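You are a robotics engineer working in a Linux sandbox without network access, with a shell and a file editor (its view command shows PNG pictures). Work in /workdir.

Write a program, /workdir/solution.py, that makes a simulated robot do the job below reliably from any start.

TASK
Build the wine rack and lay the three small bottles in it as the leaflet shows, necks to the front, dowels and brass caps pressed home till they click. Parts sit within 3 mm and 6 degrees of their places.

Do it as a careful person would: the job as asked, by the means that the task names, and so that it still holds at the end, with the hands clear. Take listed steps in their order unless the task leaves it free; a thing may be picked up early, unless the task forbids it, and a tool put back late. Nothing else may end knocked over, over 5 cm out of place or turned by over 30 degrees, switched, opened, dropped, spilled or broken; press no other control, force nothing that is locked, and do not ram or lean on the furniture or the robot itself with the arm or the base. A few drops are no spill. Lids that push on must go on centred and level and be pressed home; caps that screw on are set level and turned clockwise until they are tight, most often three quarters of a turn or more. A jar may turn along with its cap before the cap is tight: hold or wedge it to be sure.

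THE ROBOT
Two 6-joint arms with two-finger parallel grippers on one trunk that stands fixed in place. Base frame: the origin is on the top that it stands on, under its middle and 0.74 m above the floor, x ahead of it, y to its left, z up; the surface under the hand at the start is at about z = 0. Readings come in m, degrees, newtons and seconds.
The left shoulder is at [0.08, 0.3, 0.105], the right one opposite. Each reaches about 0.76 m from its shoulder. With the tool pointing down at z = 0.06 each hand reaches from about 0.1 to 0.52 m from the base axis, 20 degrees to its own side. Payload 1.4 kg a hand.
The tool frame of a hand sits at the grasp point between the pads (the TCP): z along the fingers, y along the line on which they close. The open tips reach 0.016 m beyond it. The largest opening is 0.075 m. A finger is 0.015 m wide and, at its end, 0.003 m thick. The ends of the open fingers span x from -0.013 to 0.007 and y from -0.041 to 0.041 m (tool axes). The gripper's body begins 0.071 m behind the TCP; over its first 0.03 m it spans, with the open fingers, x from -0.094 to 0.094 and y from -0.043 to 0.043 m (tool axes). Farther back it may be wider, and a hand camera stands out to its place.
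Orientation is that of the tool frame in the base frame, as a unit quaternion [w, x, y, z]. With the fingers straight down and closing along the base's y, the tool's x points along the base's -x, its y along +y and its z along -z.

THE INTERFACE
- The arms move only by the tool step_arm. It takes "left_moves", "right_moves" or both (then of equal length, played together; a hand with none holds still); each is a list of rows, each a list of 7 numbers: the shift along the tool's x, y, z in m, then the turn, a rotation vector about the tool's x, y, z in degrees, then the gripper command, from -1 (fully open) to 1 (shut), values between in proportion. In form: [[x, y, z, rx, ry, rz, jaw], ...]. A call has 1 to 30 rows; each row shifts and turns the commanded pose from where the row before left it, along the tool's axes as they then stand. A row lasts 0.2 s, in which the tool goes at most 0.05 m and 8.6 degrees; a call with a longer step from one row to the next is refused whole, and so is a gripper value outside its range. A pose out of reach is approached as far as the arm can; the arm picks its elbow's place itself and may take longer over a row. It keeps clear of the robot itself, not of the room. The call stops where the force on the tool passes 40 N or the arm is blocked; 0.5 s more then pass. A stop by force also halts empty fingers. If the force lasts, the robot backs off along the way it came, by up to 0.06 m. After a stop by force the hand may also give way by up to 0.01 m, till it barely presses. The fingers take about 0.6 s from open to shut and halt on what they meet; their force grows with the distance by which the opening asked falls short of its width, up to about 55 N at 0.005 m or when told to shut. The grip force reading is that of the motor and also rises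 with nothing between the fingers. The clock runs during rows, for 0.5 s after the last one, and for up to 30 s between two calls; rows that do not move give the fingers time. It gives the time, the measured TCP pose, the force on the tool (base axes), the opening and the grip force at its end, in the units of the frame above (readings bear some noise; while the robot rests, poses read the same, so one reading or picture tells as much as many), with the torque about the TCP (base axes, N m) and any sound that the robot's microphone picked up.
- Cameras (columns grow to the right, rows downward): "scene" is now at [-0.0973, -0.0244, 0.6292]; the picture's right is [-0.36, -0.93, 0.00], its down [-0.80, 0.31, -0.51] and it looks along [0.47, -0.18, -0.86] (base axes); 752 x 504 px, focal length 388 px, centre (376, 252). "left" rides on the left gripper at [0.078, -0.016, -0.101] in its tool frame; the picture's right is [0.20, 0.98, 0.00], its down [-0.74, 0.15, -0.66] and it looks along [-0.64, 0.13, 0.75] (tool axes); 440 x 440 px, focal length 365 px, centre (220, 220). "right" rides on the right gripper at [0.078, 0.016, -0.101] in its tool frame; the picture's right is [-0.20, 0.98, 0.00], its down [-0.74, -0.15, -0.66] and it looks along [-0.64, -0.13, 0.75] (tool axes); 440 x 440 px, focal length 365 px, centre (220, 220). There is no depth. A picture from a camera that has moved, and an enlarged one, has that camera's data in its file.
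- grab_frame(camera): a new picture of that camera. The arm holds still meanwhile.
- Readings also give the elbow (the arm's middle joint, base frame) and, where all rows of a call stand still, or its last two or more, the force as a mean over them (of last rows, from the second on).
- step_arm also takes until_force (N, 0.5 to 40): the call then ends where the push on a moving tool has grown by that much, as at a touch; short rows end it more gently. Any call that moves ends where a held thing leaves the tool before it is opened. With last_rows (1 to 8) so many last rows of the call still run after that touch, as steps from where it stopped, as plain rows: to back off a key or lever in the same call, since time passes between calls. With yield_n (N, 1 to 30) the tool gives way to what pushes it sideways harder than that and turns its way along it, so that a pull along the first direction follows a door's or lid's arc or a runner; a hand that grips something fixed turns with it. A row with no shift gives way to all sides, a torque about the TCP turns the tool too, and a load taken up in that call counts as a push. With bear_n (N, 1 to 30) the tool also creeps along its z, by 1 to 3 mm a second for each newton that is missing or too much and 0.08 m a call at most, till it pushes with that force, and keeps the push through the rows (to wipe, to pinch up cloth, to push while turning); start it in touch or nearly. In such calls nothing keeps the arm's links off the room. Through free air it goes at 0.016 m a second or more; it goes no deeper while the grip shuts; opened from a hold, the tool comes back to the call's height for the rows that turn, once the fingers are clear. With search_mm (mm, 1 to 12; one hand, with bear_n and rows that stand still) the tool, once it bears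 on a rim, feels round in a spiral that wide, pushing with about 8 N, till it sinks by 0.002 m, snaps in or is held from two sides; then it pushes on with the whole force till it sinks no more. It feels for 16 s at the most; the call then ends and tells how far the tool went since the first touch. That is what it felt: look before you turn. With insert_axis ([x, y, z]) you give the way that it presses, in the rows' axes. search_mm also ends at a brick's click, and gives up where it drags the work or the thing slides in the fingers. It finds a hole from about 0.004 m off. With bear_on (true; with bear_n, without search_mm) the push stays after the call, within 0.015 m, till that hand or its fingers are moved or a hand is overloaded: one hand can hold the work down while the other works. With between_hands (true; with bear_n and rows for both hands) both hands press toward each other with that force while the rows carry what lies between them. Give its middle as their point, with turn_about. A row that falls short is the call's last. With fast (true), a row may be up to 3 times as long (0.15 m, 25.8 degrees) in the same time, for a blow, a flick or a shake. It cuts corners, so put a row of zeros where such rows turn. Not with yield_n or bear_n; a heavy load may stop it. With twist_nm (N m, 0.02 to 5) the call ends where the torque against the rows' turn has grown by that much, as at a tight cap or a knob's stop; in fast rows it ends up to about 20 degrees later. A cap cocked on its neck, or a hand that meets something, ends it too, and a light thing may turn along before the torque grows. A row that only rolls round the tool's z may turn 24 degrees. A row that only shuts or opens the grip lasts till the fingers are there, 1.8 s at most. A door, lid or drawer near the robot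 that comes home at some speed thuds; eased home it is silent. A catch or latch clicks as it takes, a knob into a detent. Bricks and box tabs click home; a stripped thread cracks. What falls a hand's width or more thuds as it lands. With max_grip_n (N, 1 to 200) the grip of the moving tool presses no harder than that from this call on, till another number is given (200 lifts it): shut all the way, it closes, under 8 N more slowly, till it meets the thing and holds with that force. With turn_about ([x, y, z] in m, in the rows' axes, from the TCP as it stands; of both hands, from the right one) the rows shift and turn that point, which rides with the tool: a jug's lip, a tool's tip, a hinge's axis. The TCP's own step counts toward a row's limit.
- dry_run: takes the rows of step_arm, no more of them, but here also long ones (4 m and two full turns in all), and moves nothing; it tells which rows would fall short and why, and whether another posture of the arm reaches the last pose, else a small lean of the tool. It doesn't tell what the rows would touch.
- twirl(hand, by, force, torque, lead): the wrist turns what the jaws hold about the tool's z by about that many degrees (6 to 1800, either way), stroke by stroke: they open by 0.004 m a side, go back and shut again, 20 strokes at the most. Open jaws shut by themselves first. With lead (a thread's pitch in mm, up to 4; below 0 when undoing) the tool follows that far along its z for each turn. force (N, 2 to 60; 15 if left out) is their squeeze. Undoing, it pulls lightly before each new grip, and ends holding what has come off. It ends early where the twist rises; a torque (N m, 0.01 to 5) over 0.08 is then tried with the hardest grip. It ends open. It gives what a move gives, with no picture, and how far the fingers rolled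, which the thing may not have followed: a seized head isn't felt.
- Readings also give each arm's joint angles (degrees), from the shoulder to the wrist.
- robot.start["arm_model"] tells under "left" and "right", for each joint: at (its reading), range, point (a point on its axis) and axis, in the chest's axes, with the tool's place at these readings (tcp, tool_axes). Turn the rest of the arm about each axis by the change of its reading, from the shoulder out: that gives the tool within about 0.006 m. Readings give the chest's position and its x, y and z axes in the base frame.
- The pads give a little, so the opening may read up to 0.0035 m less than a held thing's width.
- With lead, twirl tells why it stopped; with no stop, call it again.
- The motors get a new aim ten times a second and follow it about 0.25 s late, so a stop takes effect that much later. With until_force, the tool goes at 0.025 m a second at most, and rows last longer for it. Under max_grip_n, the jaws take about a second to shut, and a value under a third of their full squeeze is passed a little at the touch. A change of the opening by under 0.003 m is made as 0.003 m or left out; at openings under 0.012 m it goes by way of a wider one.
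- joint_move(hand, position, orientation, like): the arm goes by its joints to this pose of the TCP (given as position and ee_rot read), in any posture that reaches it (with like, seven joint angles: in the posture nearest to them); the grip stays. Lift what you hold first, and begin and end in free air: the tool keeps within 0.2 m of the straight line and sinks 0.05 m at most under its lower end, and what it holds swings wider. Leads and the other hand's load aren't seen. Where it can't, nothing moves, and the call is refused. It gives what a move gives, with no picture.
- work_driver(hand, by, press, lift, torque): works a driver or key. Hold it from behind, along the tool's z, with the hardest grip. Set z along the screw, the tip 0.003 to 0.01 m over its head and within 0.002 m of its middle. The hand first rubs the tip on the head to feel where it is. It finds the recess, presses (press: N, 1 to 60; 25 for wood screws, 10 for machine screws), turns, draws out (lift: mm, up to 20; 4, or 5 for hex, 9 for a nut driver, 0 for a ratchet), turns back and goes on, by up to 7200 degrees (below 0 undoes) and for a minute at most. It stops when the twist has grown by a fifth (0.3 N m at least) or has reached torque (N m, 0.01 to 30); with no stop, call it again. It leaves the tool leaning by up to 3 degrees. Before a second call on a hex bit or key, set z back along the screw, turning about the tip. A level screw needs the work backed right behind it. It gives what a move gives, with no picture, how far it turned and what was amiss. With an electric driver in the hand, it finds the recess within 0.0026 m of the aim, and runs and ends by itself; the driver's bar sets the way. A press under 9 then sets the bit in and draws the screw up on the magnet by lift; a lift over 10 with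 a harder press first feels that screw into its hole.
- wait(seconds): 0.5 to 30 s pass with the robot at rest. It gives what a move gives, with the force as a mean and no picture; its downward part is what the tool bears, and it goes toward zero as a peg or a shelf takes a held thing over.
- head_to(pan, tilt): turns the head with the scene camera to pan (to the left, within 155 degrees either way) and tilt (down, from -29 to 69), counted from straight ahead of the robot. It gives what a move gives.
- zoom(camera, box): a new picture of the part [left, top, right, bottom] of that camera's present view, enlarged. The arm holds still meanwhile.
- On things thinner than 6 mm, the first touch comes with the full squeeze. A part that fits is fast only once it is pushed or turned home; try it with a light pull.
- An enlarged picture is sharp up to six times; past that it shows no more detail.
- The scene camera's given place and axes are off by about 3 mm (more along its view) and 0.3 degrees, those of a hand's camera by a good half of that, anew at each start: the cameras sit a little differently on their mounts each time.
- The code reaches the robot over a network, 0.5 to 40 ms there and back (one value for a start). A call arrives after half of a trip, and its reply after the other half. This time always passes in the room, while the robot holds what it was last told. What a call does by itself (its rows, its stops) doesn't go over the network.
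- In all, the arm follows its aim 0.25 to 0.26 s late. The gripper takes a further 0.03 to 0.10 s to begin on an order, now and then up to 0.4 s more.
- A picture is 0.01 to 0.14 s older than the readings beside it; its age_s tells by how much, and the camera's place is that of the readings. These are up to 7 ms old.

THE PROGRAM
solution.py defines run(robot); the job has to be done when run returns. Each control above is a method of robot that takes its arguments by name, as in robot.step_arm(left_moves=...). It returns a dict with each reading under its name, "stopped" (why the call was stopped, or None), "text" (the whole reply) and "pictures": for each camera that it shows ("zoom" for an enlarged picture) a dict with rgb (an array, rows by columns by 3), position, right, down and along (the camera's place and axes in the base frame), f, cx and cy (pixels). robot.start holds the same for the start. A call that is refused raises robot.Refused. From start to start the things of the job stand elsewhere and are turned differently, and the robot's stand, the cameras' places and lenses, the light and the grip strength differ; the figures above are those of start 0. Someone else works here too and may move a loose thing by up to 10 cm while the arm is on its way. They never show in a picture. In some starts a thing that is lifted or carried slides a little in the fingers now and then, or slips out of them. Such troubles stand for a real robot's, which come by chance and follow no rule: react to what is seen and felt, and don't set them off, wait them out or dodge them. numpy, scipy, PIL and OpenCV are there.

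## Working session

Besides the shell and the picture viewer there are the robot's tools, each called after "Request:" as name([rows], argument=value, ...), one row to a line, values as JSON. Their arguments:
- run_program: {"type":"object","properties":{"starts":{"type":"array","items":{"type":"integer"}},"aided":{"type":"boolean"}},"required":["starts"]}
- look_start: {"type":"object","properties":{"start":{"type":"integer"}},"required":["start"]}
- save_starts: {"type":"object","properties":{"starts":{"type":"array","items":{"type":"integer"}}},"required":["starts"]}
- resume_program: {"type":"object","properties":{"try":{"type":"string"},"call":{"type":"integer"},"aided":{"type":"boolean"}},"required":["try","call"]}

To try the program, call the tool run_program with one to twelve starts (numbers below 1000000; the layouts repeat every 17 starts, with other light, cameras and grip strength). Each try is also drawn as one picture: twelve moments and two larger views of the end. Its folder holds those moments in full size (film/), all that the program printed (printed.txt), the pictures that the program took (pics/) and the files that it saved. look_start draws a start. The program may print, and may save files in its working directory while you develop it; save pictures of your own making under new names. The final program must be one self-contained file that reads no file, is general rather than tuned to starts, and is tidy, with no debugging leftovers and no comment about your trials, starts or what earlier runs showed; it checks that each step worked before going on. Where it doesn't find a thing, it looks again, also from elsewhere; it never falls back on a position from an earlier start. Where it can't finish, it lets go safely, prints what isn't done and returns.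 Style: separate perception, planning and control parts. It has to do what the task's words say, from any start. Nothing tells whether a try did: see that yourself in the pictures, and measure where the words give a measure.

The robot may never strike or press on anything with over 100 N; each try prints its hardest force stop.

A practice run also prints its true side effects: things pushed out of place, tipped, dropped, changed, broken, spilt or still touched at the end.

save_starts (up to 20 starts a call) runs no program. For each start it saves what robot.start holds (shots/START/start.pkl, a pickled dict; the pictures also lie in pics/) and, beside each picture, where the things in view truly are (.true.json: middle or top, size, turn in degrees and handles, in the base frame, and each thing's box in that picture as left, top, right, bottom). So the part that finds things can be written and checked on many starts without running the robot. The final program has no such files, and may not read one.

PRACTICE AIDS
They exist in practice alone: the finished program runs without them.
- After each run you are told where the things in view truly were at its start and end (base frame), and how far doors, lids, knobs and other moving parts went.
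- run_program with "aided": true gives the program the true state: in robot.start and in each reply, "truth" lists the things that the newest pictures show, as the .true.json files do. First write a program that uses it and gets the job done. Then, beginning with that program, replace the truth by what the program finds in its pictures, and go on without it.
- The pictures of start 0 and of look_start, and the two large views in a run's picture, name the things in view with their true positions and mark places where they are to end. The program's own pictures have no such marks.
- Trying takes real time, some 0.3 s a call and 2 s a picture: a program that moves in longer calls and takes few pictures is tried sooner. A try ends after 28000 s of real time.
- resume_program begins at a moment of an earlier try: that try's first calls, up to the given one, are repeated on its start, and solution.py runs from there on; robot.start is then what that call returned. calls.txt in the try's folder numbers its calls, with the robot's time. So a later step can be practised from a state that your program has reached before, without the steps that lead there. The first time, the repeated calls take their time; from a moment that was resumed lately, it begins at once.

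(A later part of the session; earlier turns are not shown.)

```bash
cd /workdir && cat src/55_bench* && cat dev/st.py dev/rs.py dev/p1.py
```

```text
# ======================================================================================
# Perception: what is known of the bench
# ======================================================================================

SEEN, GONE = 0.38, 0.22
SEARCH_ORDER = [(BOARDS, 0.4), (["plinth"], 0.5), (["leaflet"], 0.45), (BOTTLES, 0.45), (RAILS, 0.6),
                (["cap"], 0.55), (["post"], 0.55), (["dowel"], 0.48)]


def bridge(along, heights):
    """The heights at -1 and 1 of the line that lies on these points like a stick with its middle at 0."""
    a, b = along < -0.05, along > 0.05
    slopes = (heights[b] - heights[a, None]) / (along[b] - along[a, None])
    middles = heights[b] - slopes * along[b]
    best = middles.argmax()
    return middles.flat[best] + slopes.flat[best] * np.array([-1, 1])


class Bench:
    """The kit's parts, the arms and the cameras, kept up to date from pictures."""

    def __init__(self):
        self.belief = Belief()
        self.linkages = {hand: Linkage(self.belief, hand) for hand in SIDE}
        self.cameras = {hand: Frame(self.belief, self.linkages[hand], np.eye(4), spread([1.2, 1.2, 2], 0.15))
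                        for hand in SIDE}
        self.cameras["scene"] = Frame(self.belief, None, np.eye(4), spread([3, 3, 5], 0.3))
        self.parts = [Part(self.belief, kind, SHAPES[kind]) for kind in KIT]
        self.plinth, self.steps = self.parts[KIT.index("plinth")], leaflet()
        self.front, self.refuted, self.stale = rot(EZ, -135 * DEG) @ EX, [], True

    def known(self, *kinds):
        return [part for part in self.parts if part.state != "lost" and (not kinds or part.kind in kinds)]

    def lost(self, *kinds):
        return [part for part in self.parts if part.state == "lost" and (not kinds or part.kind in kinds)]

    def free_places(self):
        """The empty places of the first step that has any."""
        return next((free for step in self.steps if (free := [place for place in step if not place.part])), [])

    def fill(self, place, part):
        """Notes a part as being in its place, whereby those of the steps before are built in."""
        place.part, part.state = part, "fitted"
        for step in takewhile(lambda step: place not in step, self.steps):
            for earlier in step:
                earlier.part.state = "built in"

    def leave(self, place, T):
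        """Notes that a hand has left a part in its place at about T, as far as holes and pegs allow."""
        home, up = self.plinth.pose @ place.local, place.error(inv(self.plinth.pose) @ T)[1]
        if place.kind not in BOTTLES:
            T = pose(T[:3, :3], (*home[:2, 3], T[2, 3]))
        place.part.attach(self.plinth, above(T, -up * (place.part.clicked or up < 0)), spread(1, 1.5))

    def vacate(self, part):
        part.state, part.clicked = "loose", False
        for place in chain(*self.steps):
            if place.part is part:
                place.part, place.mends = None, 0
                self.bare(place)

    def bare(self, place):
        """Notes that the pegs of an empty place may have been pushed askew, and can be set right again."""
        for peg in place.pegs:
            if peg.part:
                peg.part.state, peg.mends = "fitted", 0
                peg.part.doubt(spread(0.2, 2.5))

    def lose(self, part):
        self.vacate(part)
        part.attach(None, part.pose, np.zeros((6, 6)))
        part.state = "lost"
        if part is self.plinth:
            self.front = part.pose[:3, 0]

    def find(self, part):
        """Notes a lost part as found; the plinth looks the same from behind, so it keeps the front that it had."""
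        part.state = "loose"
        if part is self.plinth and self.front @ part.pose[:3, 0] < 0:
            part.reframe(part.pose @ turn(EZ, np.pi))

    def refute(self, part):
        """Notes that a close look did not find a part where it was thought to be."""
        self.stale = True
        if part.state == "loose" and part.kind not in ["plinth", *FIXTURES]:
            self.refuted.append((part.kind, part.middle, 1.0))
            self.lose(part)

    def mistrust(self, part):
        """How often, of late, a part like this one was not found at its spot."""
        return sum(weight for kind, spot, weight in self.refuted
                   if kind == part.kind and norm(spot - part.middle) < 12 * MM)

    def touch(self, part, point, support, height):
        """Takes in that a point of one part rests on another at this height in its frame."""
        (A, JA), (B, JB) = part.linear(self.belief.mean), support.linear(self.belief.mean)
        spot = apply(A, point)
        self.belief.observe(np.r_[EZ, np.cross(spot, EZ)] @ (JA - JB), height - apply(inv(B), spot)[2], 0.5 * MM)

    def ground(self, X, without=None):
        """The height of what lies under these places."""
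        height = np.zeros(len(X))
        for part in self.known(*SUPPORTS):
            near = norm(X[:, :2] - part.middle[:2]) < part.shape.reach
            if part is not without and part.state != "held" and near.any():
                height[near] = np.maximum(height[near], part.shape.top(part.pose, X[near]))
        return height

    def set_down(self, part, T, eye=None, shifts=3.0, yaw=3.0):
        """Lets a part come to rest near T: it sinks or rises on the rays from the eye, or else straight."""
        def raised(point, height):
            return point + height * (EZ if eye is None else (eye - point) / (eye[2] - point[2]))

        shape, bar = part.shape, part.kind in RAILS
        if bar:
            T = rolled(shape, T, -wrap(roll_of(T), np.pi / 2))
        for _ in range(2):
            ground = self.ground(apply(T, shape.core), part) * (part.kind not in ["plinth", *FIXTURES])
            sunk = ground - apply(T, shape.skin)[:, 2]
            if bar:
                ends = apply(T, [(-110 * MM, 0, 0), (110 * MM, 0, 0)])
                a, b = map(raised, ends, bridge(shape.skin[:, 0] / (110 * MM), sunk))
                T = pose(rot(np.cross(T[:3, 0], unit(b - a)), 1.0) @ T[:3, :3], (a + b) / 2)
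            else:
                T = pose(T[:3, :3], raised(T[:3, 3], np.percentile(sunk, 99)))
        upright = T[2, 2] > 0.995
        sure = np.ptp(ground) < 0.3 * MM and (upright or bar) or part.kind == "cap" and upright
        lying = isinstance(shape, Turned) and T[2, 2] < 0.85
        flat = lying and np.ptp(ground) < 0.3 * MM and abs(T[2, 2]) < 0.05
        if sure:
            tilt, rise = 0.05, 0.15
        elif flat or part.kind in BOTTLES:
            tilt, rise = 1.5, 0.7
        else:
            tilt, rise = (8, 3) if lying else (2.5, 2.5)
        cov = spread([shifts, shifts, rise], [tilt * (3 if bar else 1), tilt, 2.5 * yaw if lying else yaw])
        part.attach(None, T, cov, level(*apply(T, shape.middle), bearing(T[:, 0])))

    def covers(self, camera, without=()):
        """What may hide things from a camera, as shapes, poses and margins."""
        pieces = [(part.shape, part.pose, 0.0) for part in self.known() if part not in without]
        for hand, linkage in self.linkages.items():
            if hand == camera:
                pieces += [(PALM, linkage.pose, 3 * MM)]
                pieces += [(finger.shape, finger.pose, 1.2 * MM) for finger in linkage.fingers if finger not in without]
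            else:
                pieces += [(shape, T, 8 * MM) for shape, T in linkage.body(linkage.angles)]
        return pieces

    def match(self, view, camera, parts, slide=(), without=()):
        return align(self.belief, view, self.cameras[camera], parts, self.covers(camera, [*parts, *without]), slide)

    def accept(self, match):
        self.belief.mean, self.belief.cov = match.mean, match.cov

    def mount(self, view, hand):
        """Finds how a hand's camera sits from the fingers in its picture, beginning at several depths."""
        fingers, trials = self.linkages[hand].fingers, []
        for depth in (0, -4 * MM, 4 * MM):
            self.belief.mean[self.cameras[hand].block.start + 2] = depth
            trials.append(self.match(view, hand, fingers, fingers))
        self.accept(max(trials, key=lambda trial: sum(trial.support.values()) + 0.1 * (trial is trials[0])))

    def around(self, view, camera, part):
        return view.crop(view.pixels(apply(inv(self.cameras[camera].pose) @ part.pose, part.shape.skin)), 45)

    def shown(self, view, camera, part):
        """The share of a part's outline that the picture would show."""
        back = inv(self.cameras[camera].pose)
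        covers = [(shape, back @ T, grow) for shape, T, grow in self.covers(camera, [part])]
        M = back @ part.pose
        P = apply(M, part.shape.outline(inv(M)[:3, 3], part.shape.reach / 8)[0])
        return np.mean(view.inside(view.pixels(P)) & (P[:, 2] > 0.02) & uncovered(P, covers))

    def look(self, view, camera, slide=None):
        """Takes in a picture; tells for each part that it shows well enough how well its edges were met.

        The parts in slide (by default all that are not held) may lie far off, all by the same amount.
        """
        slide = [part for part in self.parts if part.state != "held"] if slide is None else slide
        back, parts = inv(self.cameras[camera].pose), []
        for part in self.known():
            P = apply(back @ part.pose, part.shape.skin)
            if (view.inside(view.pixels(P)) & (P[:, 2] > 0.02)).sum() > 3:
                parts.append(part)
                part.doubt(spread([0.12, 0.12, 0.03], 0.03))
        if camera in SIDE:
            parts += self.linkages[camera].fingers
            self.belief.loosen(self.linkages[camera].rest, spread(0.12, 0.04))
        support, astray = {}, []
        for last in (False, False, True):
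            if parts:
                match = self.match(view, camera, parts, slide, astray)
                if camera in SIDE and not astray:
                    match = self.relock(view, camera, parts, slide, match)
                support.update({part: match.support[part] for part in parts if match.seen[part] > 10})
                self.stale |= any(match.support[part] < GONE and match.seen[part] > 25 and part.state == "loose"
                                  for part in parts)
                poor = [part for part in parts if support.get(part, 1) < SEEN and part.kind != "finger"]
                if not poor or last:
                    self.accept(match)
                    break
                astray += poor
                parts = [part for part in parts if part not in astray]
        return support

    def relock(self, view, hand, parts, slide, match):
        """Takes an arm as being farther off than was thought, if its surroundings fit poorly and much better so."""
        def fit(trial):
            return np.mean([trial.support[part] for part in parts
                            if part.parent is not linkage and trial.seen[part] > 10] or [0])

        linkage, cov = self.linkages[hand], self.belief.cov.copy()
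        if 0 < fit(match) < 0.62:
            self.belief.loosen(linkage.offsets, np.eye(6) * (0.3 * DEG) ** 2)
            self.belief.loosen(linkage.rest, spread(1.5, 0.4))
            self.plinth.doubt(spread([1.5, 1.5, 0], [0, 0, 0.5]))
            looser = self.match(view, hand, parts, slide)
            if fit(looser) > max(0.6, fit(match) + 0.15):
                return looser
            self.belief.cov = cov
        return match

    def refit(self, view, camera, part):
        """Takes a part as having moved, by as little as will do, if the picture shows so; gives its support."""
        def skin(match):
            return apply(inv(self.cameras[camera].linear(match.mean)[0]) @ part.linear(match.mean)[0], part.shape.skin)

        if part.parent is None:
            axes, guesses = shift(*part.middle), [(0, spread([s, s, 0.05], [0.02, 0.02, s])) for s in (2, 8)]
        elif part.parent is self.plinth:
            axes, guesses = shift(*part.middle), [(0, spread(1.5, 3))]
        else:
            slides = [(0, 1.3), (0, 5), (0, 13)] + [(10 * DEG, 2.5), (-10 * DEG, 2.5)] * (part.kind in RAILS)
            axes, guesses = part.parent.pose, [(swing, spread([s, 0.1, s], [0.2, 2 * s, 0.2])) for swing, s in slides]
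        mean, cov = self.belief.mean.copy(), self.belief.cov.copy()
        near = norm(apply(inv(axes) @ part.pose, part.shape.skin)) < 50 * MM
        stayed = self.match(view, camera, [part], [part])
        moved = None
        for swing, doubt in guesses:
            self.belief.mean, self.belief.cov = mean.copy(), cov.copy()
            self.belief.mean[part.block] += swing * adjoint(inv(part.pose) @ axes)[:, 4]
            part.doubt(doubt, axes)
            trial = self.match(view, camera, [part], [part])
            moved = trial if not moved or trial.support[part] > moved.support[part] + 0.04 else moved
            if moved.support[part] > max(0.6, stayed.support[part] - 0.05):
                break
        way = norm(np.cross(skin(moved) - skin(stayed), unit(skin(stayed))))[near].max(initial=0)
        least_gain = -0.05 if way > 1.3 * MM and moved.support[part] > 0.65 else 0.12
        if moved.support[part] > max(0.5, stayed.support[part] + least_gain):
            self.accept(moved)
            return moved.support[part]
        self.belief.mean, self.belief.cov = mean, cov
        return stayed.support[part]

    def recast(self, view, camera, part):
        """Swings an end of a lying part aside if it fits better so, since grain and shadow give false edges."""
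        def fit(T):
            part.attach(None, T, spread(3, 4), shift(*apply(T, part.shape.middle)))
            return self.match(close, camera, [part])

        start, close, shape = part.pose, self.around(view, camera, part), part.shape
        ends = apply(start, [shape.low, shape.high])
        swung = [about(end, way * MM / shape.reach) @ start for end in ends for way in (4, -4, 8, -8)]
        self.accept(fit(max([start, *swung], key=lambda T: fit(T).support[part] + 0.05 * (T is start))))

    def overlaps(self, part):
        skin = apply(part.pose, 0.7 * part.shape.skin + 0.3 * part.shape.middle)
        others = [other for other in self.known()
                  if other is not part and ((other.kind in BOARDS) == (part.kind in BOARDS) or not part.upright)]
        return any(np.mean(other.shape.distance(apply(inv(other.pose), skin)) < -1.5 * MM) > 0.08 for other in others)

    def perches(self, shape, T, eye):
        """Poses of all slopes in which a long part looks much as at T, each just clear of the things under it."""
        middle = apply(T, shape.middle)
        normal = unit(np.cross(eye - middle, T[:3, np.argmax(shape.high - shape.low)]))
        ways = np.outer(np.arange(-0.03, 0.2, 3 * MM), unit(eye - middle))
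        others = [other for other in self.known() if norm(other.middle - middle) < other.shape.reach + 0.2]
        for slope in np.arange(-40, 41, 10) * DEG:
            S = shift(*middle) @ turn(normal, slope) @ shift(*-middle) @ T
            X = np.concatenate(apply(S, shape.skin) + ways[:, None])
            room = np.min([X[:, 2], *(other.shape.distance(apply(inv(other.pose), X)) for other in others)], 0)
            yield shift(*ways[np.argmax(room.reshape(len(ways), -1).min(1) > -2 * MM)]) @ S

    def put(self, view, camera, part, T, board=None, perched=False):
        """Supposes a lost part at T: in a board's seat, across other things or on the ground; tells if it can be."""
        if board:
            part.attach(board, T, spread([1, 1, 3], 2) if board is self.plinth else spread([1, 1, 0.4], 1))
        elif perched:
            part.attach(None, T, spread(5, 4), shift(*apply(T, part.shape.middle)))
        else:
            self.set_down(part, T, self.cameras[camera].pose[:3, 3])
        return self.shown(view, camera, part) > 0.25 and not self.overlaps(part)

    def test(self, search, view, camera, part, T, board, perched):
        """How well a lost part fits the picture near T, and the match."""
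        for _ in range(2):
            if not self.put(view, camera, part, T, board, perched):
                return 0.0, None
            close = self.around(view, camera, part)
            match = self.match(close, camera, [part], [part] * perched)
            T = part.linear(match.mean)[0]
            if board or match.support[part] < 0.35:
                break
        if part.shape.reach > 50 * MM or board:
            return match.support[part], match
        seen = self.cameras[camera].pose @ inv(self.cameras[camera].linear(match.mean)[0]) @ T
        return (search.merit(close, part.shape, seen, self.covers(camera, [part])) + match.support[part]) / 2, match

    def trials(self, search, view, camera, kind):
        """Poses that are worth testing for a lost part, each with the board whose seat it is and if it is perched."""
        part, (board_kind, seats) = self.lost(kind)[0], SLOTS.get(kind, ("", []))
        seats = [(board.pose @ T, board) for board in self.known(board_kind) for T in seats]
        seats += [(above(plinth.pose @ place.local, height), plinth) for plinth in self.known("plinth")
                  for place in self.free_places() if place.kind == kind for height in (0, 8 * MM)]
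        found = [(T, board, False) for T, board in seats if search.tint(kind, T) > 0.5]
        fallen = camera == "scene" and kind in RAILS + BOTTLES and len(self.lost(*RAILS, *BOTTLES)) < 3
        for group in stances(kind):
            poses, eye = list(islice(search.propose(kind, group), 30)), self.cameras[camera].pose[:3, 3]
            free = ((T, None, False) for T in poses if self.put(view, camera, part, T))
            found += islice(free, len(self.lost(kind)) + 3)
            found += [(S, None, True) for T in poses[:3 * fallen] for S in self.perches(part.shape, T, eye)]
        return found

    def search(self, view, camera, leniency=1.0):
        """Looks for the lost parts all over a picture, the large ones first."""
        def merit(kind, *trial):
            part = self.lost(kind)[0]
            fit, match = self.test(search, view, camera, part, *trial)
            return fit - 0.15 * self.mistrust(part), match

        def explain():
            search.back = inv(self.cameras[camera].pose)
            for part in filterfalse(explained.__contains__, self.known()):
                explained.append(part)
                search.explain(part.shape, part.pose, self.covers(camera, [part]))
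                if part.kind in ["leaflet", *BOTTLES]:
                    search.block(part.shape, part.pose)

        if not self.lost():
            return
        search, explained = Search(view, self.cameras[camera].pose, self.ground, leniency), []
        explain()
        for kinds, least in SEARCH_ORDER:
            trials = [(kind, *trial) for kind in kinds if self.lost(kind)
                      for trial in self.trials(search, view, camera, kind)]
            merits = [merit(kind, T, board, perched)[0] + 0.1 * bool(board) - 0.08 * perched + 0.05 * T[2, 2]
                      for kind, T, board, perched in trials]
            for index in np.argsort(merits)[::-1]:
                kind = trials[index][0]
                if merits[index] > 0.7 * least and self.lost(kind):
                    fit, match = merit(*trials[index])
                    if fit > least:
                        self.accept(match)
                        self.find(self.lost(kind)[0])
                        explain()

    def review(self, view, camera, insist):
        """Drops the parts that a picture does not show where they were, and searches it for all that are lost."""
        for _ in range(2):
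            self.plinth.doubt(spread([3, 3, 0], [0, 0, 1.5]))
            support = self.look(view, camera)
            adrift = self.plinth.state == "lost" or support.get(self.plinth, 1) < SEEN
            for part in self.known():
                least = {"loose": SEEN, "fitted": GONE}.get(part.state, 0)
                absurd = part.state == "loose" and not part.upright and self.overlaps(part)
                if (absurd or support.get(part, 1) < least) and not (adrift and part.parent is self.plinth):
                    self.lose(part)
            self.search(view, camera)
            if insist or any(part.shape.reach > 50 * MM for part in self.lost()):
                self.search(view, camera, 1.6)
            if not adrift or all(part.parent is not self.plinth for part in self.parts):
                break
        self.refuted, self.stale = [(kind, spot, 0.8 * weight) for kind, spot, weight in self.refuted], False


"""st.load('019_start112', 135) -> module, job"""
import glob, numpy as np
from replay import module
def load(run, n=None, m=None):
    m = m or module()
    f = run if run.endswith('.pkl') else f'/workdir/runs/{run}/state{n:03d}.pkl' if n else sorted(glob.glob(f'/workdir/runs/{run}/state*.pkl'))[-1]
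    job = m.Unp(open(f, 'rb')).load()['job']; m.Dev.job = job
    job.tried = {p: [] for p in job.bench.parts}
    job.troubles = getattr(job, 'troubles', 0); job.pushed = np.zeros(3); job.misses = m.Counter()
    job.bench.front = getattr(job.bench, 'front', job.bench.plinth.pose[:3, 0]); job.bench.refuted = [(*r, 1.0)[:3] for r in job.bench.refuted]
    for p in job.bench.parts: p.shape = m.SHAPES[p.kind]
    for l in job.bench.linkages.values(): l.barred = getattr(l, 'barred', [])
    return m, job
"""rs.py RUN N: redoes the survey that follows state N with the present code; writes pics/rs.png and /tmp/rs.pkl"""
import sys,pickle,time,numpy as np,cv2
import st,replay
def resurvey(run,n,insist=False):
    m,job=st.load(run,n);b=job.bench;F=replay.Fake(f'/workdir/runs/{run}',n);v=None
    for k,name,kw,r in F.log:
        if name=='grab_frame' and kw['camera']=='scene' and v is None:
            w=m.View.of(dict(r['pictures']['scene'],rgb=cv2.imread(F.files[k])[...,::-1].copy()));v=w.crop(w.pixels(m.apply(m.inv(w.T),list(m.product(*m.WORK_AREA.T,(0,.09))))),4).scaled(1000)
        elif name=='zoom' and v is not None: v.paste(m.View.of(dict(r['pictures']['zoom'],rgb=cv2.imread(F.files[k])[...,::-1].copy())))
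        elif v is not None: break
    b.cameras['scene'].local=v.T
    b.linkages['left'].update(m.PARKED['left'],.075);b.linkages['right'].update(m.ASIDE[1],.075)
    m.Dev.keep=0;m.Dev.log=open('/tmp/rs.txt','w');import os;os.chdir('/tmp');m.Dev.n=0
    b.review(v,'scene',insist);b.look(v,'scene');os.chdir('/workdir/dev')
    b.linkages['right'].update(m.PARKED['right'],.075)
    cv2.imwrite('/workdir/pics/rs.png',cv2.imread('/tmp/v000.jpg'))
    return m,job,v
if __name__=='__main__':
    m,job,v=resurvey(sys.argv[1],int(sys.argv[2]));b=job.bench
    print('lost',[p.kind for p in b.lost()]);print(open('/tmp/rs.txt').read()[-600:])
    for p in b.known(*m.RAILS): print(p.kind,p.state,np.round(p.middle*1e3),'roll %.1f yaw %.1f pitch %.1f'%tuple(np.degrees([m.roll_of(p.pose),m.bearing(p.pose[:,0]),p.pose[2,0]])))
    job.tried={};job.mishaps=None
    for v in job.eyes.lenses.values(): v.cache={};v.__dict__.pop('tone',None)
    pickle.dump({'job':job,'n':0},open('/tmp/rs.pkl','wb'))
"""loads mosaics from a final-build run's pics"""
import glob, json, os, sys, time, pickle, numpy as np, cv2
from replay import module
def pic(m, f):
    d = json.load(open(f[:-4] + '.json')); d['rgb'] = cv2.imread(f)[..., ::-1].copy(); return m.View.of(d)
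def mosaics(m, run):
    fs = sorted(glob.glob(f'/workdir/runs/{run}/pics/*.png'), key=lambda f: int(os.path.basename(f).split('_')[0]))
    for i, f in enumerate(fs):
        if f.endswith('_scene.png') and len(fs) > i + 4 and all(g.endswith('zoom.png') for g in fs[i + 1:i + 5]):
            def make(i=i, f=f):
                w = pic(m, f); v = w.crop(w.pixels(m.apply(m.inv(w.T), list(m.product(*m.WORK_AREA.T, (0, .09))))), 4).scaled(1000)
                for g in fs[i + 1:]:
                    if not g.endswith('zoom.png'): break
                    v.paste(pic(m, g))
                return v
            yield os.path.basename(f), make
def fresh(m):
    b = m.Bench(); m.Dev.job = type('J', (), {'bench': b}); m.Dev.keep = 0; m.Dev.log = open('/tmp/rs.txt', 'w'); os.chdir('/tmp')
    b.linkages['left'].update(m.PARKED['left'], .075); b.linkages['right'].update(m.ASIDE[1], .075)
    return b
def show(m, b):
    print('lost', [p.kind for p in b.lost()])
    for p in b.known(*m.RAILS): print('  ', p.kind, p.state, np.round(p.middle * 1e3), 'roll %.1f yaw %.1f pitch %.1f' % tuple(np.degrees([m.roll_of(p.pose), m.bearing(p.pose[:, 0]), np.arcsin(p.pose[2, 0])])))
if __name__ == '__main__':
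    m = module(); ms = list(mosaics(m, '043_start665')); print([n for n, _ in ms])
    b = fresh(m); v = ms[-1][1](); b.cameras['scene'].local = v.T; t = time.time()
    b.review(v, 'scene', False); print(time.time() - t); show(m, b); b.look(v, 'scene')
    cv2.imwrite('/workdir/pics/rs.png', cv2.imread('/tmp/v000.jpg'))
    pickle.dump(b, open('/tmp/b665.pkl', 'wb'))
```

```bash
cd /workdir && ls runs/044_start672 | tail -30; tail -40 runs/044_start672/printed.txt; ls runs/044_start673 | grep state | tail; tail -25 runs/044_start673/printed.txt; cat dev/why.py; sed -n 1,60p dev/hooks.py
```

```text
v569.jpg
v570.jpg
v584.jpg
v589.jpg
v594.jpg
v595.jpg
v609.jpg
v614.jpg
v619.jpg
v620.jpg
v634.jpg
v639.jpg
v644.jpg
v645.jpg
v659.jpg
v664.jpg
v669.jpg
v670.jpg
v683.jpg
v688.jpg
v693.jpg
v694.jpg
v708.jpg
v713.jpg
v718.jpg
v719.jpg
v732.jpg
v737.jpg
v742.jpg
v743.jpg
Trouble: the low back rail slipped out.
Trouble: the top back rail slipped out.
Trouble: the top neck rail slipped out.
Trouble: there is no way to fit the top back rail.
Trouble: there is no way to fit the top back rail.
Trouble: there is no way to fit the top back rail.
Trouble: there is no way to fit the top back rail.
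Trouble: there is no way to fit the top back rail.
Trouble: there is no way to fit the top back rail.
Trouble: there is no way to fit the top back rail.
Trouble: there is no way to fit the top back rail.
Trouble: there is no way to fit the top back rail.
Trouble: there is no way to fit the top back rail.
Not done: a top back rail is not in its place.
Not done: a cap is not in its place.
Not done: a cap is not in its place.
Not done: a cap is not in its place.
Not done: a cap is not in its place.
Not done: a merlot is not in its place.
done 13 troubles 13 t 1131.2 cpu 205 MB 547
state400.pkl
state415.pkl
state462.pkl
state502.pkl
state543.pkl
state583.pkl
state624.pkl
state665.pkl
state706.pkl
state747.pkl
Trouble: the low back rail is not where it was.
Trouble: the low back rail is nowhere to be seen.
Trouble: the low back rail is nowhere to be seen.
Trouble: the low back rail is nowhere to be seen.
Trouble: the low back rail is nowhere to be seen.
Trouble: the low back rail is nowhere to be seen.
Trouble: the low back rail is nowhere to be seen.
Trouble: the low back rail is nowhere to be seen.
Trouble: the low back rail is nowhere to be seen.
Not done: a low back rail is not in its place.
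Not done: a low neck rail is not in its place.
Not done: a rose is not in its place.
Not done: a chardonnay is not in its place.
Not done: a post is not in its place.
Not done: a post is not in its place.
Not done: a post is not in its place.
Not done: a post is not in its place.
Not done: a top back rail is not in its place.
Not done: a top neck rail is not in its place.
Not done: a cap is not in its place.
Not done: a cap is not in its place.
Not done: a cap is not in its place.
Not done: a cap is not in its place.
Not done: a merlot is not in its place.
done 4 troubles 13 t 1435.2 cpu 523 MB 640
"""why.py RUN N kind : for a toppled part, where each hold fails"""
import sys,numpy as np,st,collections
m,job=st.load(sys.argv[1],int(sys.argv[2]));b=job.bench
np.set_printoptions(precision=1,suppress=True,linewidth=200)
part=[p for p in job.loose(sys.argv[3] if len(sys.argv)>3 else 'dowel') if p.toppled][0]
print(m.short(part),'axis',part.pose[:3,2],np.degrees(m.bearing(part.pose[:3,2])))
for p in b.known():
    if m.norm(p.middle-part.middle)<.2 and p is not part: print('  near',m.short(p),np.degrees(m.bearing(p.pose[:3,0])))
pl=m.Planner(b,part);poses=m.variants(part.kind,part.pose)
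for hand in m.SIDE:
  for g in m.grasps(part.kind):
    for cost,P,ang in pl.postures(hand,g,poses):
        T0=P@g.tool;out=[]
        for ss in (0,6,-6,11,-11):
            T=T0@m.shift(y=ss*1e-3);fr=pl.finger_room(T,g.width)
            out.append('%d:%s'%(ss,'-' if not fr else '%.1f'%(fr[0]*1e3)))
        h=m.Hold(hand,g,P,0,cost)
        print(m.short(h)[5:-22],'tilt %.0f roll %.0f'%(np.degrees(np.arccos(-T0[2,2])),np.degrees(T0[2,1])),'body %.0f'%(1e3*pl.relief.over(m.apply(T0,m.HAND_SKIN[hand]),6)),'own %.0f'%(1e3*pl.own_room(hand,ang,g.width+.008)),*out)


# ---------------- development hooks ----------------
import pickle, time, os, sys, traceback, functools, glob
np.set_printoptions(precision=1, suppress=True, linewidth=200)
NAMES = {'limestone plinth': 'plinth', 'two bottle back rail': 'low back rail', 'two bottle neck rail': 'low neck rail', 'one bottle back rail': 'top back rail', 'one bottle neck rail': 'top neck rail', 'brass post cap': 'cap', 'rack post': 'post', 'beech dowel': 'dowel', 'small rose bottle': 'rose', 'small merlot bottle': 'merlot', 'small chardonnay bottle': 'chardonnay'}
class Dev:
    n = 0; t = 0; troubles = 0; robot = None; depth = 0; pics = 0; truth = []; log = None; job = None; heard = []
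def say(*a):
    if Dev.log is None: Dev.log = open('dev.txt', 'a')
    print('%d %.0fs' % (Dev.n, Dev.t), ' ' * Dev.depth, *a, file=Dev.log); Dev.log.flush()
class Proxy:
    def __getattr__(self, name):
        if name.startswith('__'): raise AttributeError(name)
        if name in ('start', 'Refused'): return getattr(Dev.robot, name)
        def call(**kw):
            r = getattr(Dev.robot, name)(**kw)
            Dev.n += 1; Dev.t = r.get('t', Dev.t); Dev.last = r if 't' in r else Dev.last
            if r.get('truth'): Dev.truth = r['truth']
            for l in r['text'].splitlines():
                if l.startswith('heard'): say('!!', l)
            if r.get('stopped'): say('!! stopped', r['stopped'])
            s = dict(r); s['pictures'] = {c: {k: v for k, v in p.items() if k != 'rgb'} for c, p in r.get('pictures', {}).items()}
            with open('log.pkl', 'ab') as f: pickle.dump((Dev.n, name, kw, s), f)
            return r
        return call
def pname(p): return p.kind.replace(' rail', '').replace(' ', '_') + (str([q for q in Dev.job.bench.parts if q.kind == p.kind].index(p)) if p.kind in ('dowel', 'post', 'cap') else '')
def short(a):
    if isinstance(a, Part): return pname(a) + str(np.round(a.middle * 1e3).astype(int))
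    if isinstance(a, Hold): return 'hold(%s lean %d x %d z %d slack %.0f cost %.1f head %d roll %d)' % (a.hand, np.degrees(np.arctan2(a.grasp.tool[0, 2], -a.grasp.tool[2, 2])), a.grasp.tool[0, 3] * 1e3, a.grasp.tool[2, 3] * 1e3, a.slack * 1e3, a.cost, np.degrees(bearing(-a.tool[:, 0])), np.degrees(a.tool[2, 1]))
    if isinstance(a, Arm): return a.hand
    if isinstance(a, Place): return 'place(%s %d %d)' % (a.kind, a.local[0, 3] * 1e3, a.local[1, 3] * 1e3)
    return ''
def trace(cls, name, after=None, quiet=False):
    f = getattr(cls, name)
    @functools.wraps(f)
    def g(self, *a, **k):
        if not quiet: say(name, *map(short, a))
        Dev.depth += 1
        try: r = f(self, *a, **k)
        except Missed as e:
            if not getattr(e, 'said', 0): say('** ', e); e.said = 1; Dev.troubles += 1
            raise
        finally: Dev.depth -= 1
        if after: say(' ' + name + ':', after(self, r, *a, **k))
        return r
    setattr(cls, name, g)
def rel(p):
    pl = Dev.job.bench.plinth; T = inv(pl.pose) @ p.pose
    return '%s at %s ax %s' % (pname(p), T[:3, 3] * 1e3, np.degrees(T[:2, 2]) if p.kind not in BOTTLES else np.degrees(T[[0, 2], 2])) + (' yaw %.1f' % np.degrees(wrap(bearing(T[:, 0]), np.pi)) if p.kind in RAILS else '')
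def terr(p):
    c = [q for q in Dev.truth if NAMES.get(q['name']) == p.kind and norm(p.middle - q['centre']) < .02]
    return 'err %s' % ((p.middle - min(c, key=lambda q: norm(p.middle - q['centre']))['centre']) * 1e3) if c else ''
def state(arm):
    return 'F %s gap %.1f ' % (np.array(Dev.last[arm.hand + '_force']), arm.gap * 1e3) + (rel(arm.load) + ' ' + terr(arm.load) if arm.load else 'tool %s' % (arm.tool[:3, 3] * 1e3))
def inhand(arm):
    T = inv(arm.load.offset); return 'inhand %s lean %.1f roll %.1f' % (T[:3, 3] * 1e3, np.degrees(np.arctan2(T[0, 2], -T[2, 2])), np.degrees(T[1, 2]))
_look = Bench.look
def look(self, view, camera, slide=None):
    before = {p: p.middle for p in self.known()}; t = time.process_time()
```

```bash
cd /workdir && cat src/50_search* && sed -n 60,185p src/20_models*
```

```text
# ======================================================================================
# Perception: searching a picture for the kit's parts
# ======================================================================================

def stances(kind):
    """The ways in which a part may rest, as groups of poses over a spot of the ground."""
    shape = SHAPES[kind]
    step = 6 * MM / shape.reach
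    if kind in FIXTURES:
        return [[turn(EZ, yaw) @ turn(EY, 30 * DEG * (kind == "leaflet"))
                 for yaw in np.arange(-20 * DEG, 20 * DEG, step)]]
    if not isinstance(shape, Turned):
        rolls = [(0, np.pi)] + [(np.pi / 2, 2 * np.pi), (np.pi, np.pi)] * (kind in RAILS)
        return [[turn(EZ, yaw) @ grounded(shape, turn(EX, roll)) for yaw in np.arange(0, span, step)]
                for roll, span in rolls]
    lying = [shift(z=shape.radius * np.cos(rise)) @ turn(EZ, yaw) @ turn(EY, np.pi / 2 - rise)
             for rise in ([0, 16 * DEG] if kind == "post" else [0])
             for yaw in np.arange(0, np.pi if kind == "dowel" else 2 * np.pi, min(step, 30 * DEG))]
    return [[np.eye(4)], lying]


def grounded(shape, T):
    """T, shifted so that the shape lies on the ground with its middle over the origin."""
    return shift(*-apply(T, shape.middle)[:2], -apply(T, shape.skin)[:, 2].min()) @ T


def roll_of(T):
    return np.arctan2(T[2, 1], T[2, 2])


def rolled(shape, T, angle):
    """The pose of a bar after it has rolled over its lowest edge, the one ahead if it lies flat."""
    heights = apply(T @ turn(EX, 0.01 * angle), shape.skin * (0, 1, 1))[:, 2]
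    edge = shape.skin[heights.argmin()]
    return T @ shift(*edge) @ turn(EX, angle) @ shift(*-edge)


class Search:
    """Scores poses of parts by the colours and the edges of one picture that known things leave unexplained."""
    BURNT = np.log(14 + 238)

    def __init__(self, view, camera, ground, leniency):
        self.view = view.scaled(min(view.f, 720 * camera[2, 3] / abs(camera[2, 2])))
        self.back, self.ground, self.leniency, self.known = inv(camera), ground, leniency, np.zeros((0, 4))
        self.edges = np.array([cv2.dilate(m, np.ones((3, 3), np.uint8)) for m in self.view.edge_maps(0.8)])
        self.edges[:, [0, -1]] = self.edges[:, :, [0, -1]] = 0.3
        self.open = np.pad(np.ones(self.view.size[::-1] - 2, np.float32), 1, constant_values=0.3)
        self.tone = cv2.blur(self.view.tone, (3, 3))
        uv = self.view.pixels(apply(self.back, self.spots(12 * MM)))
        tones = sample(self.tone, uv[self.view.inside(uv)])
        colours, warmth = np.c_[tones.mean(1), -np.diff(tones)], tones[:, 0] - tones[:, 2]
        bare = (warmth <= np.median(warmth)) & (colours[:, 0] > np.median(colours[:, 0]) - 0.6)
        self.table = np.median(colours[bare], 0)

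    def spots(self, step):
        xy = np.stack(np.meshgrid(*(np.arange(a, b, step) for a, b in WORK_AREA.T)), -1).reshape(-1, 2)
        spots = np.c_[xy, np.zeros(len(xy))]
        return spots + np.outer(self.ground(spots), EZ)

    def block(self, shape, T):
        """Marks what a large thing covers as telling nothing by its colour."""
        P = apply(self.back @ T, list(product(*zip(shape.low, shape.high))) if shape is not BOTTLE else shape.skin)
        if P[:, 2].min() > 0.02:
            cv2.fillConvexPoly(self.open, cv2.convexHull(np.round(self.view.pixels(P)).astype(np.int32)), 0.3)

    def likeness(self, kind, tone):
        """How well colours suit a kind of part; a channel that is burnt out may have been brighter."""
        light, red, yellow = np.float32(self.table + LOOKS[kind][0])
        r, g, b = np.moveaxis(tone, -1, 0)
        b = np.where(b > self.BURNT, np.maximum(b, light - (red + 2 * yellow) / 3), b)
        g = np.where(g > self.BURNT, np.maximum(g, b + yellow), g)
        r = np.where(r > self.BURNT, np.maximum(r, g + red), r)
        offs = (r + g + b) / 3 - light, r - g - red, g - b - yellow
        return np.exp(-0.5 * sum(np.square(np.square(off / (width * self.leniency)))
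                                 for off, width in zip(offs, LOOKS[kind][1])))

    def tint(self, kind, T):
        """How well the picture's colours suit a part at T."""
        uv = self.view.pixels(apply(self.back @ T, np.array(LOOKS[kind][2]) * MM))
        return self.likeness(kind, sample(self.tone, uv)).mean()

    def explain(self, shape, T, covers):
        """Takes the edges of a known thing out."""
        M = self.back @ T
        X, D, _ = visible_edges(self.view, shape, M, [(s, self.back @ S, grow) for s, S, grow in covers], 1.5)
        uv, normal = project_edges(self.view, M, X, D)
        self.known = np.r_[self.known, np.c_[uv, normal]]
        step = max(shape.reach / 75 * self.view.f / M[2, 3], 1.5)
        for centre, (nx, ny), k in zip(uv, normal, direction_bins(normal)):
            ends = np.round(centre + step / 2 * np.array([(ny, -nx), (-ny, nx)])).astype(int).tolist()
            for near in (k - 1, k, (k + 1) % 8):
                cv2.line(self.edges[near], *ends, 0.25, 3)

    def merit(self, view, shape, T, covers):
        """How well a sharp view shows the sides and the ends of a round part at T, beyond the known edges."""
        M = self.back @ T
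        X, D, W = visible_edges(view, shape, M, [(s, self.back @ S, grow) for s, S, grow in covers], 3)
        if not len(X):
            return 0.0
        offset, clear = match_edges(view, *project_edges(view, M, X, D), 3)
        uv, normal = project_edges(self.view, M, X, D)
        near = self.known[((self.known[:, :2] > uv.min(0) - 3) & (self.known[:, :2] < uv.max(0) + 3)).all(1)]
        apart = uv[:, None] - near[:, :2]
        in_line = (abs((apart * near[:, 2:]).sum(-1)) < 1.2) & (abs(normal @ near[:, 2:].T) > 0.93)
        old = (in_line & (norm(apart) < 2.5)).any(1)
        met, merits = clear * np.exp(-0.5 * (offset / 1.4) ** 2), []
        _, all_D, all_W = visible_edges(view, shape, M, (), 3)
        for lengthwise in (True, False):
            telling = W * (1 - 0.85 * old) * ((abs(D[:, 2]) > 0.7) == lengthwise)
            prior = 0.12 * all_W @ ((abs(all_D[:, 2]) > 0.7) == lengthwise) + 1e-6
            merits.append((telling @ met + prior / 3) / (telling.sum() + prior))
        return np.mean(merits) - 0.15 * np.average(old, weights=W)

    def lookup(self, maps, layers, P, offsets):
        """The maps' values at the points P (camera frame) for each of their offsets."""
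        (width, height), P = self.view.size, P.astype(np.float32)
        scale = np.float32(self.view.f) / np.maximum(P[:, 2] + offsets[:, 2:], 1e-3)
        u, v = ((P[:, k] + offsets[:, k:k + 1]) * scale + np.float32(self.view.c[k] + 0.5) for k in (0, 1))
        u, v = u.clip(0, width - 1).astype(np.int32), v.clip(0, height - 1).astype(np.int32)
        return maps.take((layers * height + v) * width + u)

    def propose(self, kind, group):
        """Yields the likeliest poses of a part, the best first."""
        shape, marks = SHAPES[kind], np.array(LOOKS[kind][2]) * MM
        likeness = np.minimum(self.likeness(kind, self.tone), self.open)
        if shape.reach < 50 * MM:
            likeness *= cv2.dilate(self.edges.max(0), np.ones((15, 15), np.uint8)) > 0.45
        spots, found = self.spots((3.5 if shape.reach > 50 * MM else 2.5) * MM), []
        cells = np.floor(spots[:, :2] / 0.16) @ (1, 100)
        for cell in np.unique(cells):
            here = spots[cells == cell]
            centre = self.back @ shift(*here.mean(0))
            offsets = ((here - here.mean(0)) @ self.back[:3, :3].T).astype(np.float32)
            for stance in group:
                M = centre @ stance
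                tint = self.lookup(likeness, 0, apply(M, marks), offsets).mean(1)
                keep = np.flatnonzero(tint > 0.5)
                if M[2, 3] < 0.05 or not len(keep):
                    continue
                X, D, W = shape.outline(inv(M)[:3, 3], shape.reach / 7)
                bins = direction_bins(project_edges(self.view, M, X, D)[1]).astype(np.int32)
                score = self.lookup(self.edges, bins, apply(M, X), offsets[keep]) @ (W / W.sum()) * tint[keep] ** 0.3
                for _ in range(3):
                    best = score.argmax()
                    found.append((score[best], shift(*here[keep[best]]) @ stance))
                    score[norm(here[keep] - here[keep[best]]) < 15 * MM] = 0
        chosen, ends = [], [shape.middle, (shape.high + shape.middle) / 2 * (EZ if isinstance(shape, Turned) else EX)]
        for score, T in sorted(found, key=lambda entry: -entry[0]):
            if score > 0.3 and all(norm(apply(T, ends) - others).max() > 12 * MM for others in chosen):
                chosen.append(apply(T, ends))
                yield T


FIXTURES = ["leaflet"] + BOARDS
SUPPORTS = BOARDS + ["plinth"] + RAILS
KIT = FIXTURES + ["plinth"] + BOTTLES + RAILS + 4 * ["cap"] + 4 * ["post"] + 4 * ["dowel"]


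class Place:
    """A part's place in the plinth's frame (y points to the back), and the places of the pegs that it goes over."""

    def __init__(self, kind, x, y, z, pegs=()):
        self.kind, self.pegs, self.part, self.mends = kind, pegs, None, 0
        self.local = shift(x * MM, y * MM, z * MM) @ turn(EX, np.pi / 2 * (kind in BOTTLES))
        self.clicks = kind in ("dowel", "cap")
        self.mouths = np.array([(-95, 0, 0), (95, 0, 0)] if kind in RAILS else [(0, 0, 0)]) * MM
        self.ends = self.mouths if kind in RAILS else np.outer((0, SHAPES[kind].length), EZ)

    def error(self, T):
        """How far the ends of a part at T in the plinth's frame are aside of their places, and how far above them."""
        orders = (1, -1) if self.kind in ["dowel", *RAILS] else (1,)
        off = min((apply(T, self.ends[::order]) - apply(self.local, self.ends) for order in orders),
                  key=lambda off: norm(off).sum())
        return norm(off[:, :2]).max(), off[:, 2].max()


def leaflet():
    """The steps of the leaflet, each a list of places."""
    dowels = [Place("dowel", x, y, 4) for x, y in CORNERS]
    posts = [Place("post", x, y, 36, [dowel]) for (x, y), dowel in zip(CORNERS, dowels)]
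    return [dowels,
            [Place("low back rail", 0, 60, 16, dowels[:2]), Place("low neck rail", 0, -60, 16, dowels[2:])],
            [Place("rose", -37, 95, 50), Place("chardonnay", 37, 95, 50)],
            posts,
            [Place("top back rail", 0, 60, 86, posts[:2]), Place("top neck rail", 0, -60, 86, posts[2:])],
            [Place("cap", x, y, 106, [post]) for (x, y), post in zip(CORNERS, posts)],
            [Place("merlot", 0, 95, 120)]]


# The boards' seats for parts
SLOTS = {"dowel": ("parts board", [shift(-123 * MM, y * MM, 11 * MM) for y in (-93, -31, 31, 93)]),
         **{kind: ("bottle board", [shift(135 * MM, y * MM, 43 * MM) @ turn(EY, -np.pi / 2) for y in (-80, 0, 80)])
            for kind in BOTTLES}}

# Colours against the table's (log brightness, red over green, green over blue), their spreads, and where they show (mm)
WOOD = (-0.15, 0.16, 0.33), (0.6, 0.11, 0.18)
CAPSULE = [(0, 0, z) for z in (162, 171, 180)]
LOOKS = {
    "leaflet": ((0.3, 0.01, 0.06), (0.3, 0.08, 0.13), [(0, y, z) for y in (-185, -40, 40, 185) for z in (20, 50)]),
    "parts board": (*WOOD, [(x, y, 9) for x in (-140, -95, -50) for y in (-115, -60, 0, 60, 115)]),
    "bottle board": (*WOOD, [(x, y, 9) for x in (-140, -95, -50) for y in (-115, -60, 0, 60, 115)]),
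    "plinth": ((0.33, 0.01, 0.06), (0.22, 0.08, 0.13), [(x, y, 16) for x in (-105, 0, 105) for y in (-45, 0, 45)]),
    **{kind: ((-0.9, 0.3, 0.2), (0.65, 0.15, 0.22), [(x, 0, 9) for x in (-102, -65, 0, 65, 102)]) for kind in RAILS},
    "rose": ((0, 0.37, -0.13), (0.5, 0.15, 0.15), CAPSULE),
    "chardonnay": ((-0.14, 0.12, 1.0), (0.5, 0.12, 0.35), CAPSULE),
    "merlot": ((-0.85, 1.05, -0.13), (0.7, 0.35, 0.25), CAPSULE),
    "cap": ((-0.7, 0.25, 1.0), (0.9, 0.22, 0.45), [(0, 0, z) for z in (2, 7, 12)]),
    "post": (*WOOD, [(0, 0, z) for z in (8, 25, 45, 75)]),
    "dowel": (*WOOD, [(0, 0, z) for z in (8, 24, 40)]),
}
BOTTLE_WEIGHT = 3.0
DRAG, DRAG_RADIUS = 8.0, 0.125
WORK_AREA = np.array([(-0.04, -0.66), (0.56, 0.46)])

SIDE = {"left": 1.0, "right": -1.0}
JOINT_LOW = np.array([-148, -88, 2, -88, 2, -118]) * DEG
JOINT_HIGH = np.array([173, 118, 175, 88, 178, 118]) * DEG
FINGER_SECTIONS = [(15.7, -5.85, 6.05, 0.1, 2.8), (-11.4, -29.4, 6.3, 0.8, 7.45), (-40, -51.4, 6.4, 2.7, 19.2),
                   (-48, -68, 6.5, 3, 25), (-56, -97, 6.5, 3, 26)]
FINGERS = {1: Loft(FINGER_SECTIONS, 2), -1: Loft([(z, a, b, -d, -c) for z, a, b, c, d in FINGER_SECTIONS], 2)}
PALM = Shape(np.array([[(-97, -42, -85), (7, 42, -54)], [(-72, -28, -140), (-16, 28, -85)]]) * MM)
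HAND_CAMERA = Shape(np.array([[(68, -27, -124), (98, 27, -92)], [(-16, -20, -124), (80, 20, -110)]]) * MM)
ARM_PLATES = Shape(np.array([[(24, y - 100, 0), (96, y + 100, 20)] for y in (300, -300)]) * MM)
FULL_GAP = 75 * MM

# Joint angles in which an arm waits, and the right one's way from there out of the scene camera's sight
PARKED = {"left": np.array([-25, -20, 100, 70, 90, 0]) * DEG, "right": np.array([-30, -10, 90, 65, 90, 0]) * DEG}
ASIDE = list(np.array([[-95, 0, 80, 60, 90, 0], [-95, 50, 30, 70, 90, 0]]) * DEG)


def forward(hand, q):
    """The tool's pose at joint angles q, with a point on each joint's axis and the axes."""
    s = SIDE[hand]
    points = np.insert([(60, 64), (80, 105), (80, 369), (325, 429), (325, 355), (325, 319.7)], 1, 300 * s, 1) * MM
    axes = np.array([-s * EZ, EY, EY, EY, s * EX, s * EZ])
    T = np.eye(4)
    for j, angle in enumerate(q - np.array([0, 0, 90, 90, 90, 0]) * DEG):
        R = rot(axes[j], angle)
        T = T @ pose(R, points[j] - R @ points[j])
        points[j], axes[j] = apply(T, points[j]), T[:3, :3] @ axes[j]
    return T @ pose(np.diag([-1.0, 1, -1]), (0.281, 0.3 * s, 0.1887)), points, axes


def inverse(hand, T):
    """The joint angles that put the tool at T, or None beyond the arm's length."""
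    s = SIDE[hand]
    wrist = T[:3, 3] - 0.1663 * T[:3, 2] - 0.044 * T[:3, 0] - (0.06, 0.3 * s, 0.105)
    azimuth = bearing(wrist)
    R = rot(EZ, -azimuth) @ T[:3, :3]
    roll, pitch = np.arcsin(np.clip(R[1, 2], -1, 1)), np.arctan2(-R[0, 2], -R[2, 2])
    spin = bearing(-(rot(EY, pitch) @ rot(EX, roll)).T @ R[:, 0])
    r, h = np.hypot(wrist[0], wrist[1]) - 0.02 + 0.074 * np.sin(pitch), wrist[2] + 0.074 * np.cos(pitch)
    upper, fore = 0.264, np.hypot(0.245, 0.06)
    c = (r * r + h * h - upper ** 2 - fore ** 2) / (2 * upper * fore)
    if abs(c) > 1:
        return None
    bend = np.arccos(c)
    shoulder = np.arctan2(r, h) - np.arctan2(fore * np.sin(bend), upper + fore * np.cos(bend))
    elbow = bend + np.arctan2(0.06, 0.245)
    return np.array([-s * azimuth, shoulder, elbow, pitch + np.pi - shoulder - elbow, np.pi / 2 + s * roll, s * spin])


def joint_room(q):
    return -np.inf if q is None else min((q - JOINT_LOW).min(), (JOINT_HIGH - q).min())


def weight_torques(hand, q):
    T, points, axes = forward(hand, q)
    gripper = apply(T, (-0.035, 0, -0.095))
    centres = np.array([points[0], points[1:3].mean(0), points[2:4].mean(0), points[4], points[5], gripper])
    weights = 9.81 * np.array([0, 1.2, 1.0, 0.45, 0.35, 0.6])
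    return np.array([np.cross(weights[j:] @ (centres[j:] - points[j]), -EZ) @ axes[j] for j in range(6)])


def tool_turn(heading, lean):
    """The fingers point down and lean forward along the heading; the jaws close level."""
    return pose(rot(EZ, heading) @ rot(EY, -lean) @ np.diag([-1.0, 1, -1]))
```

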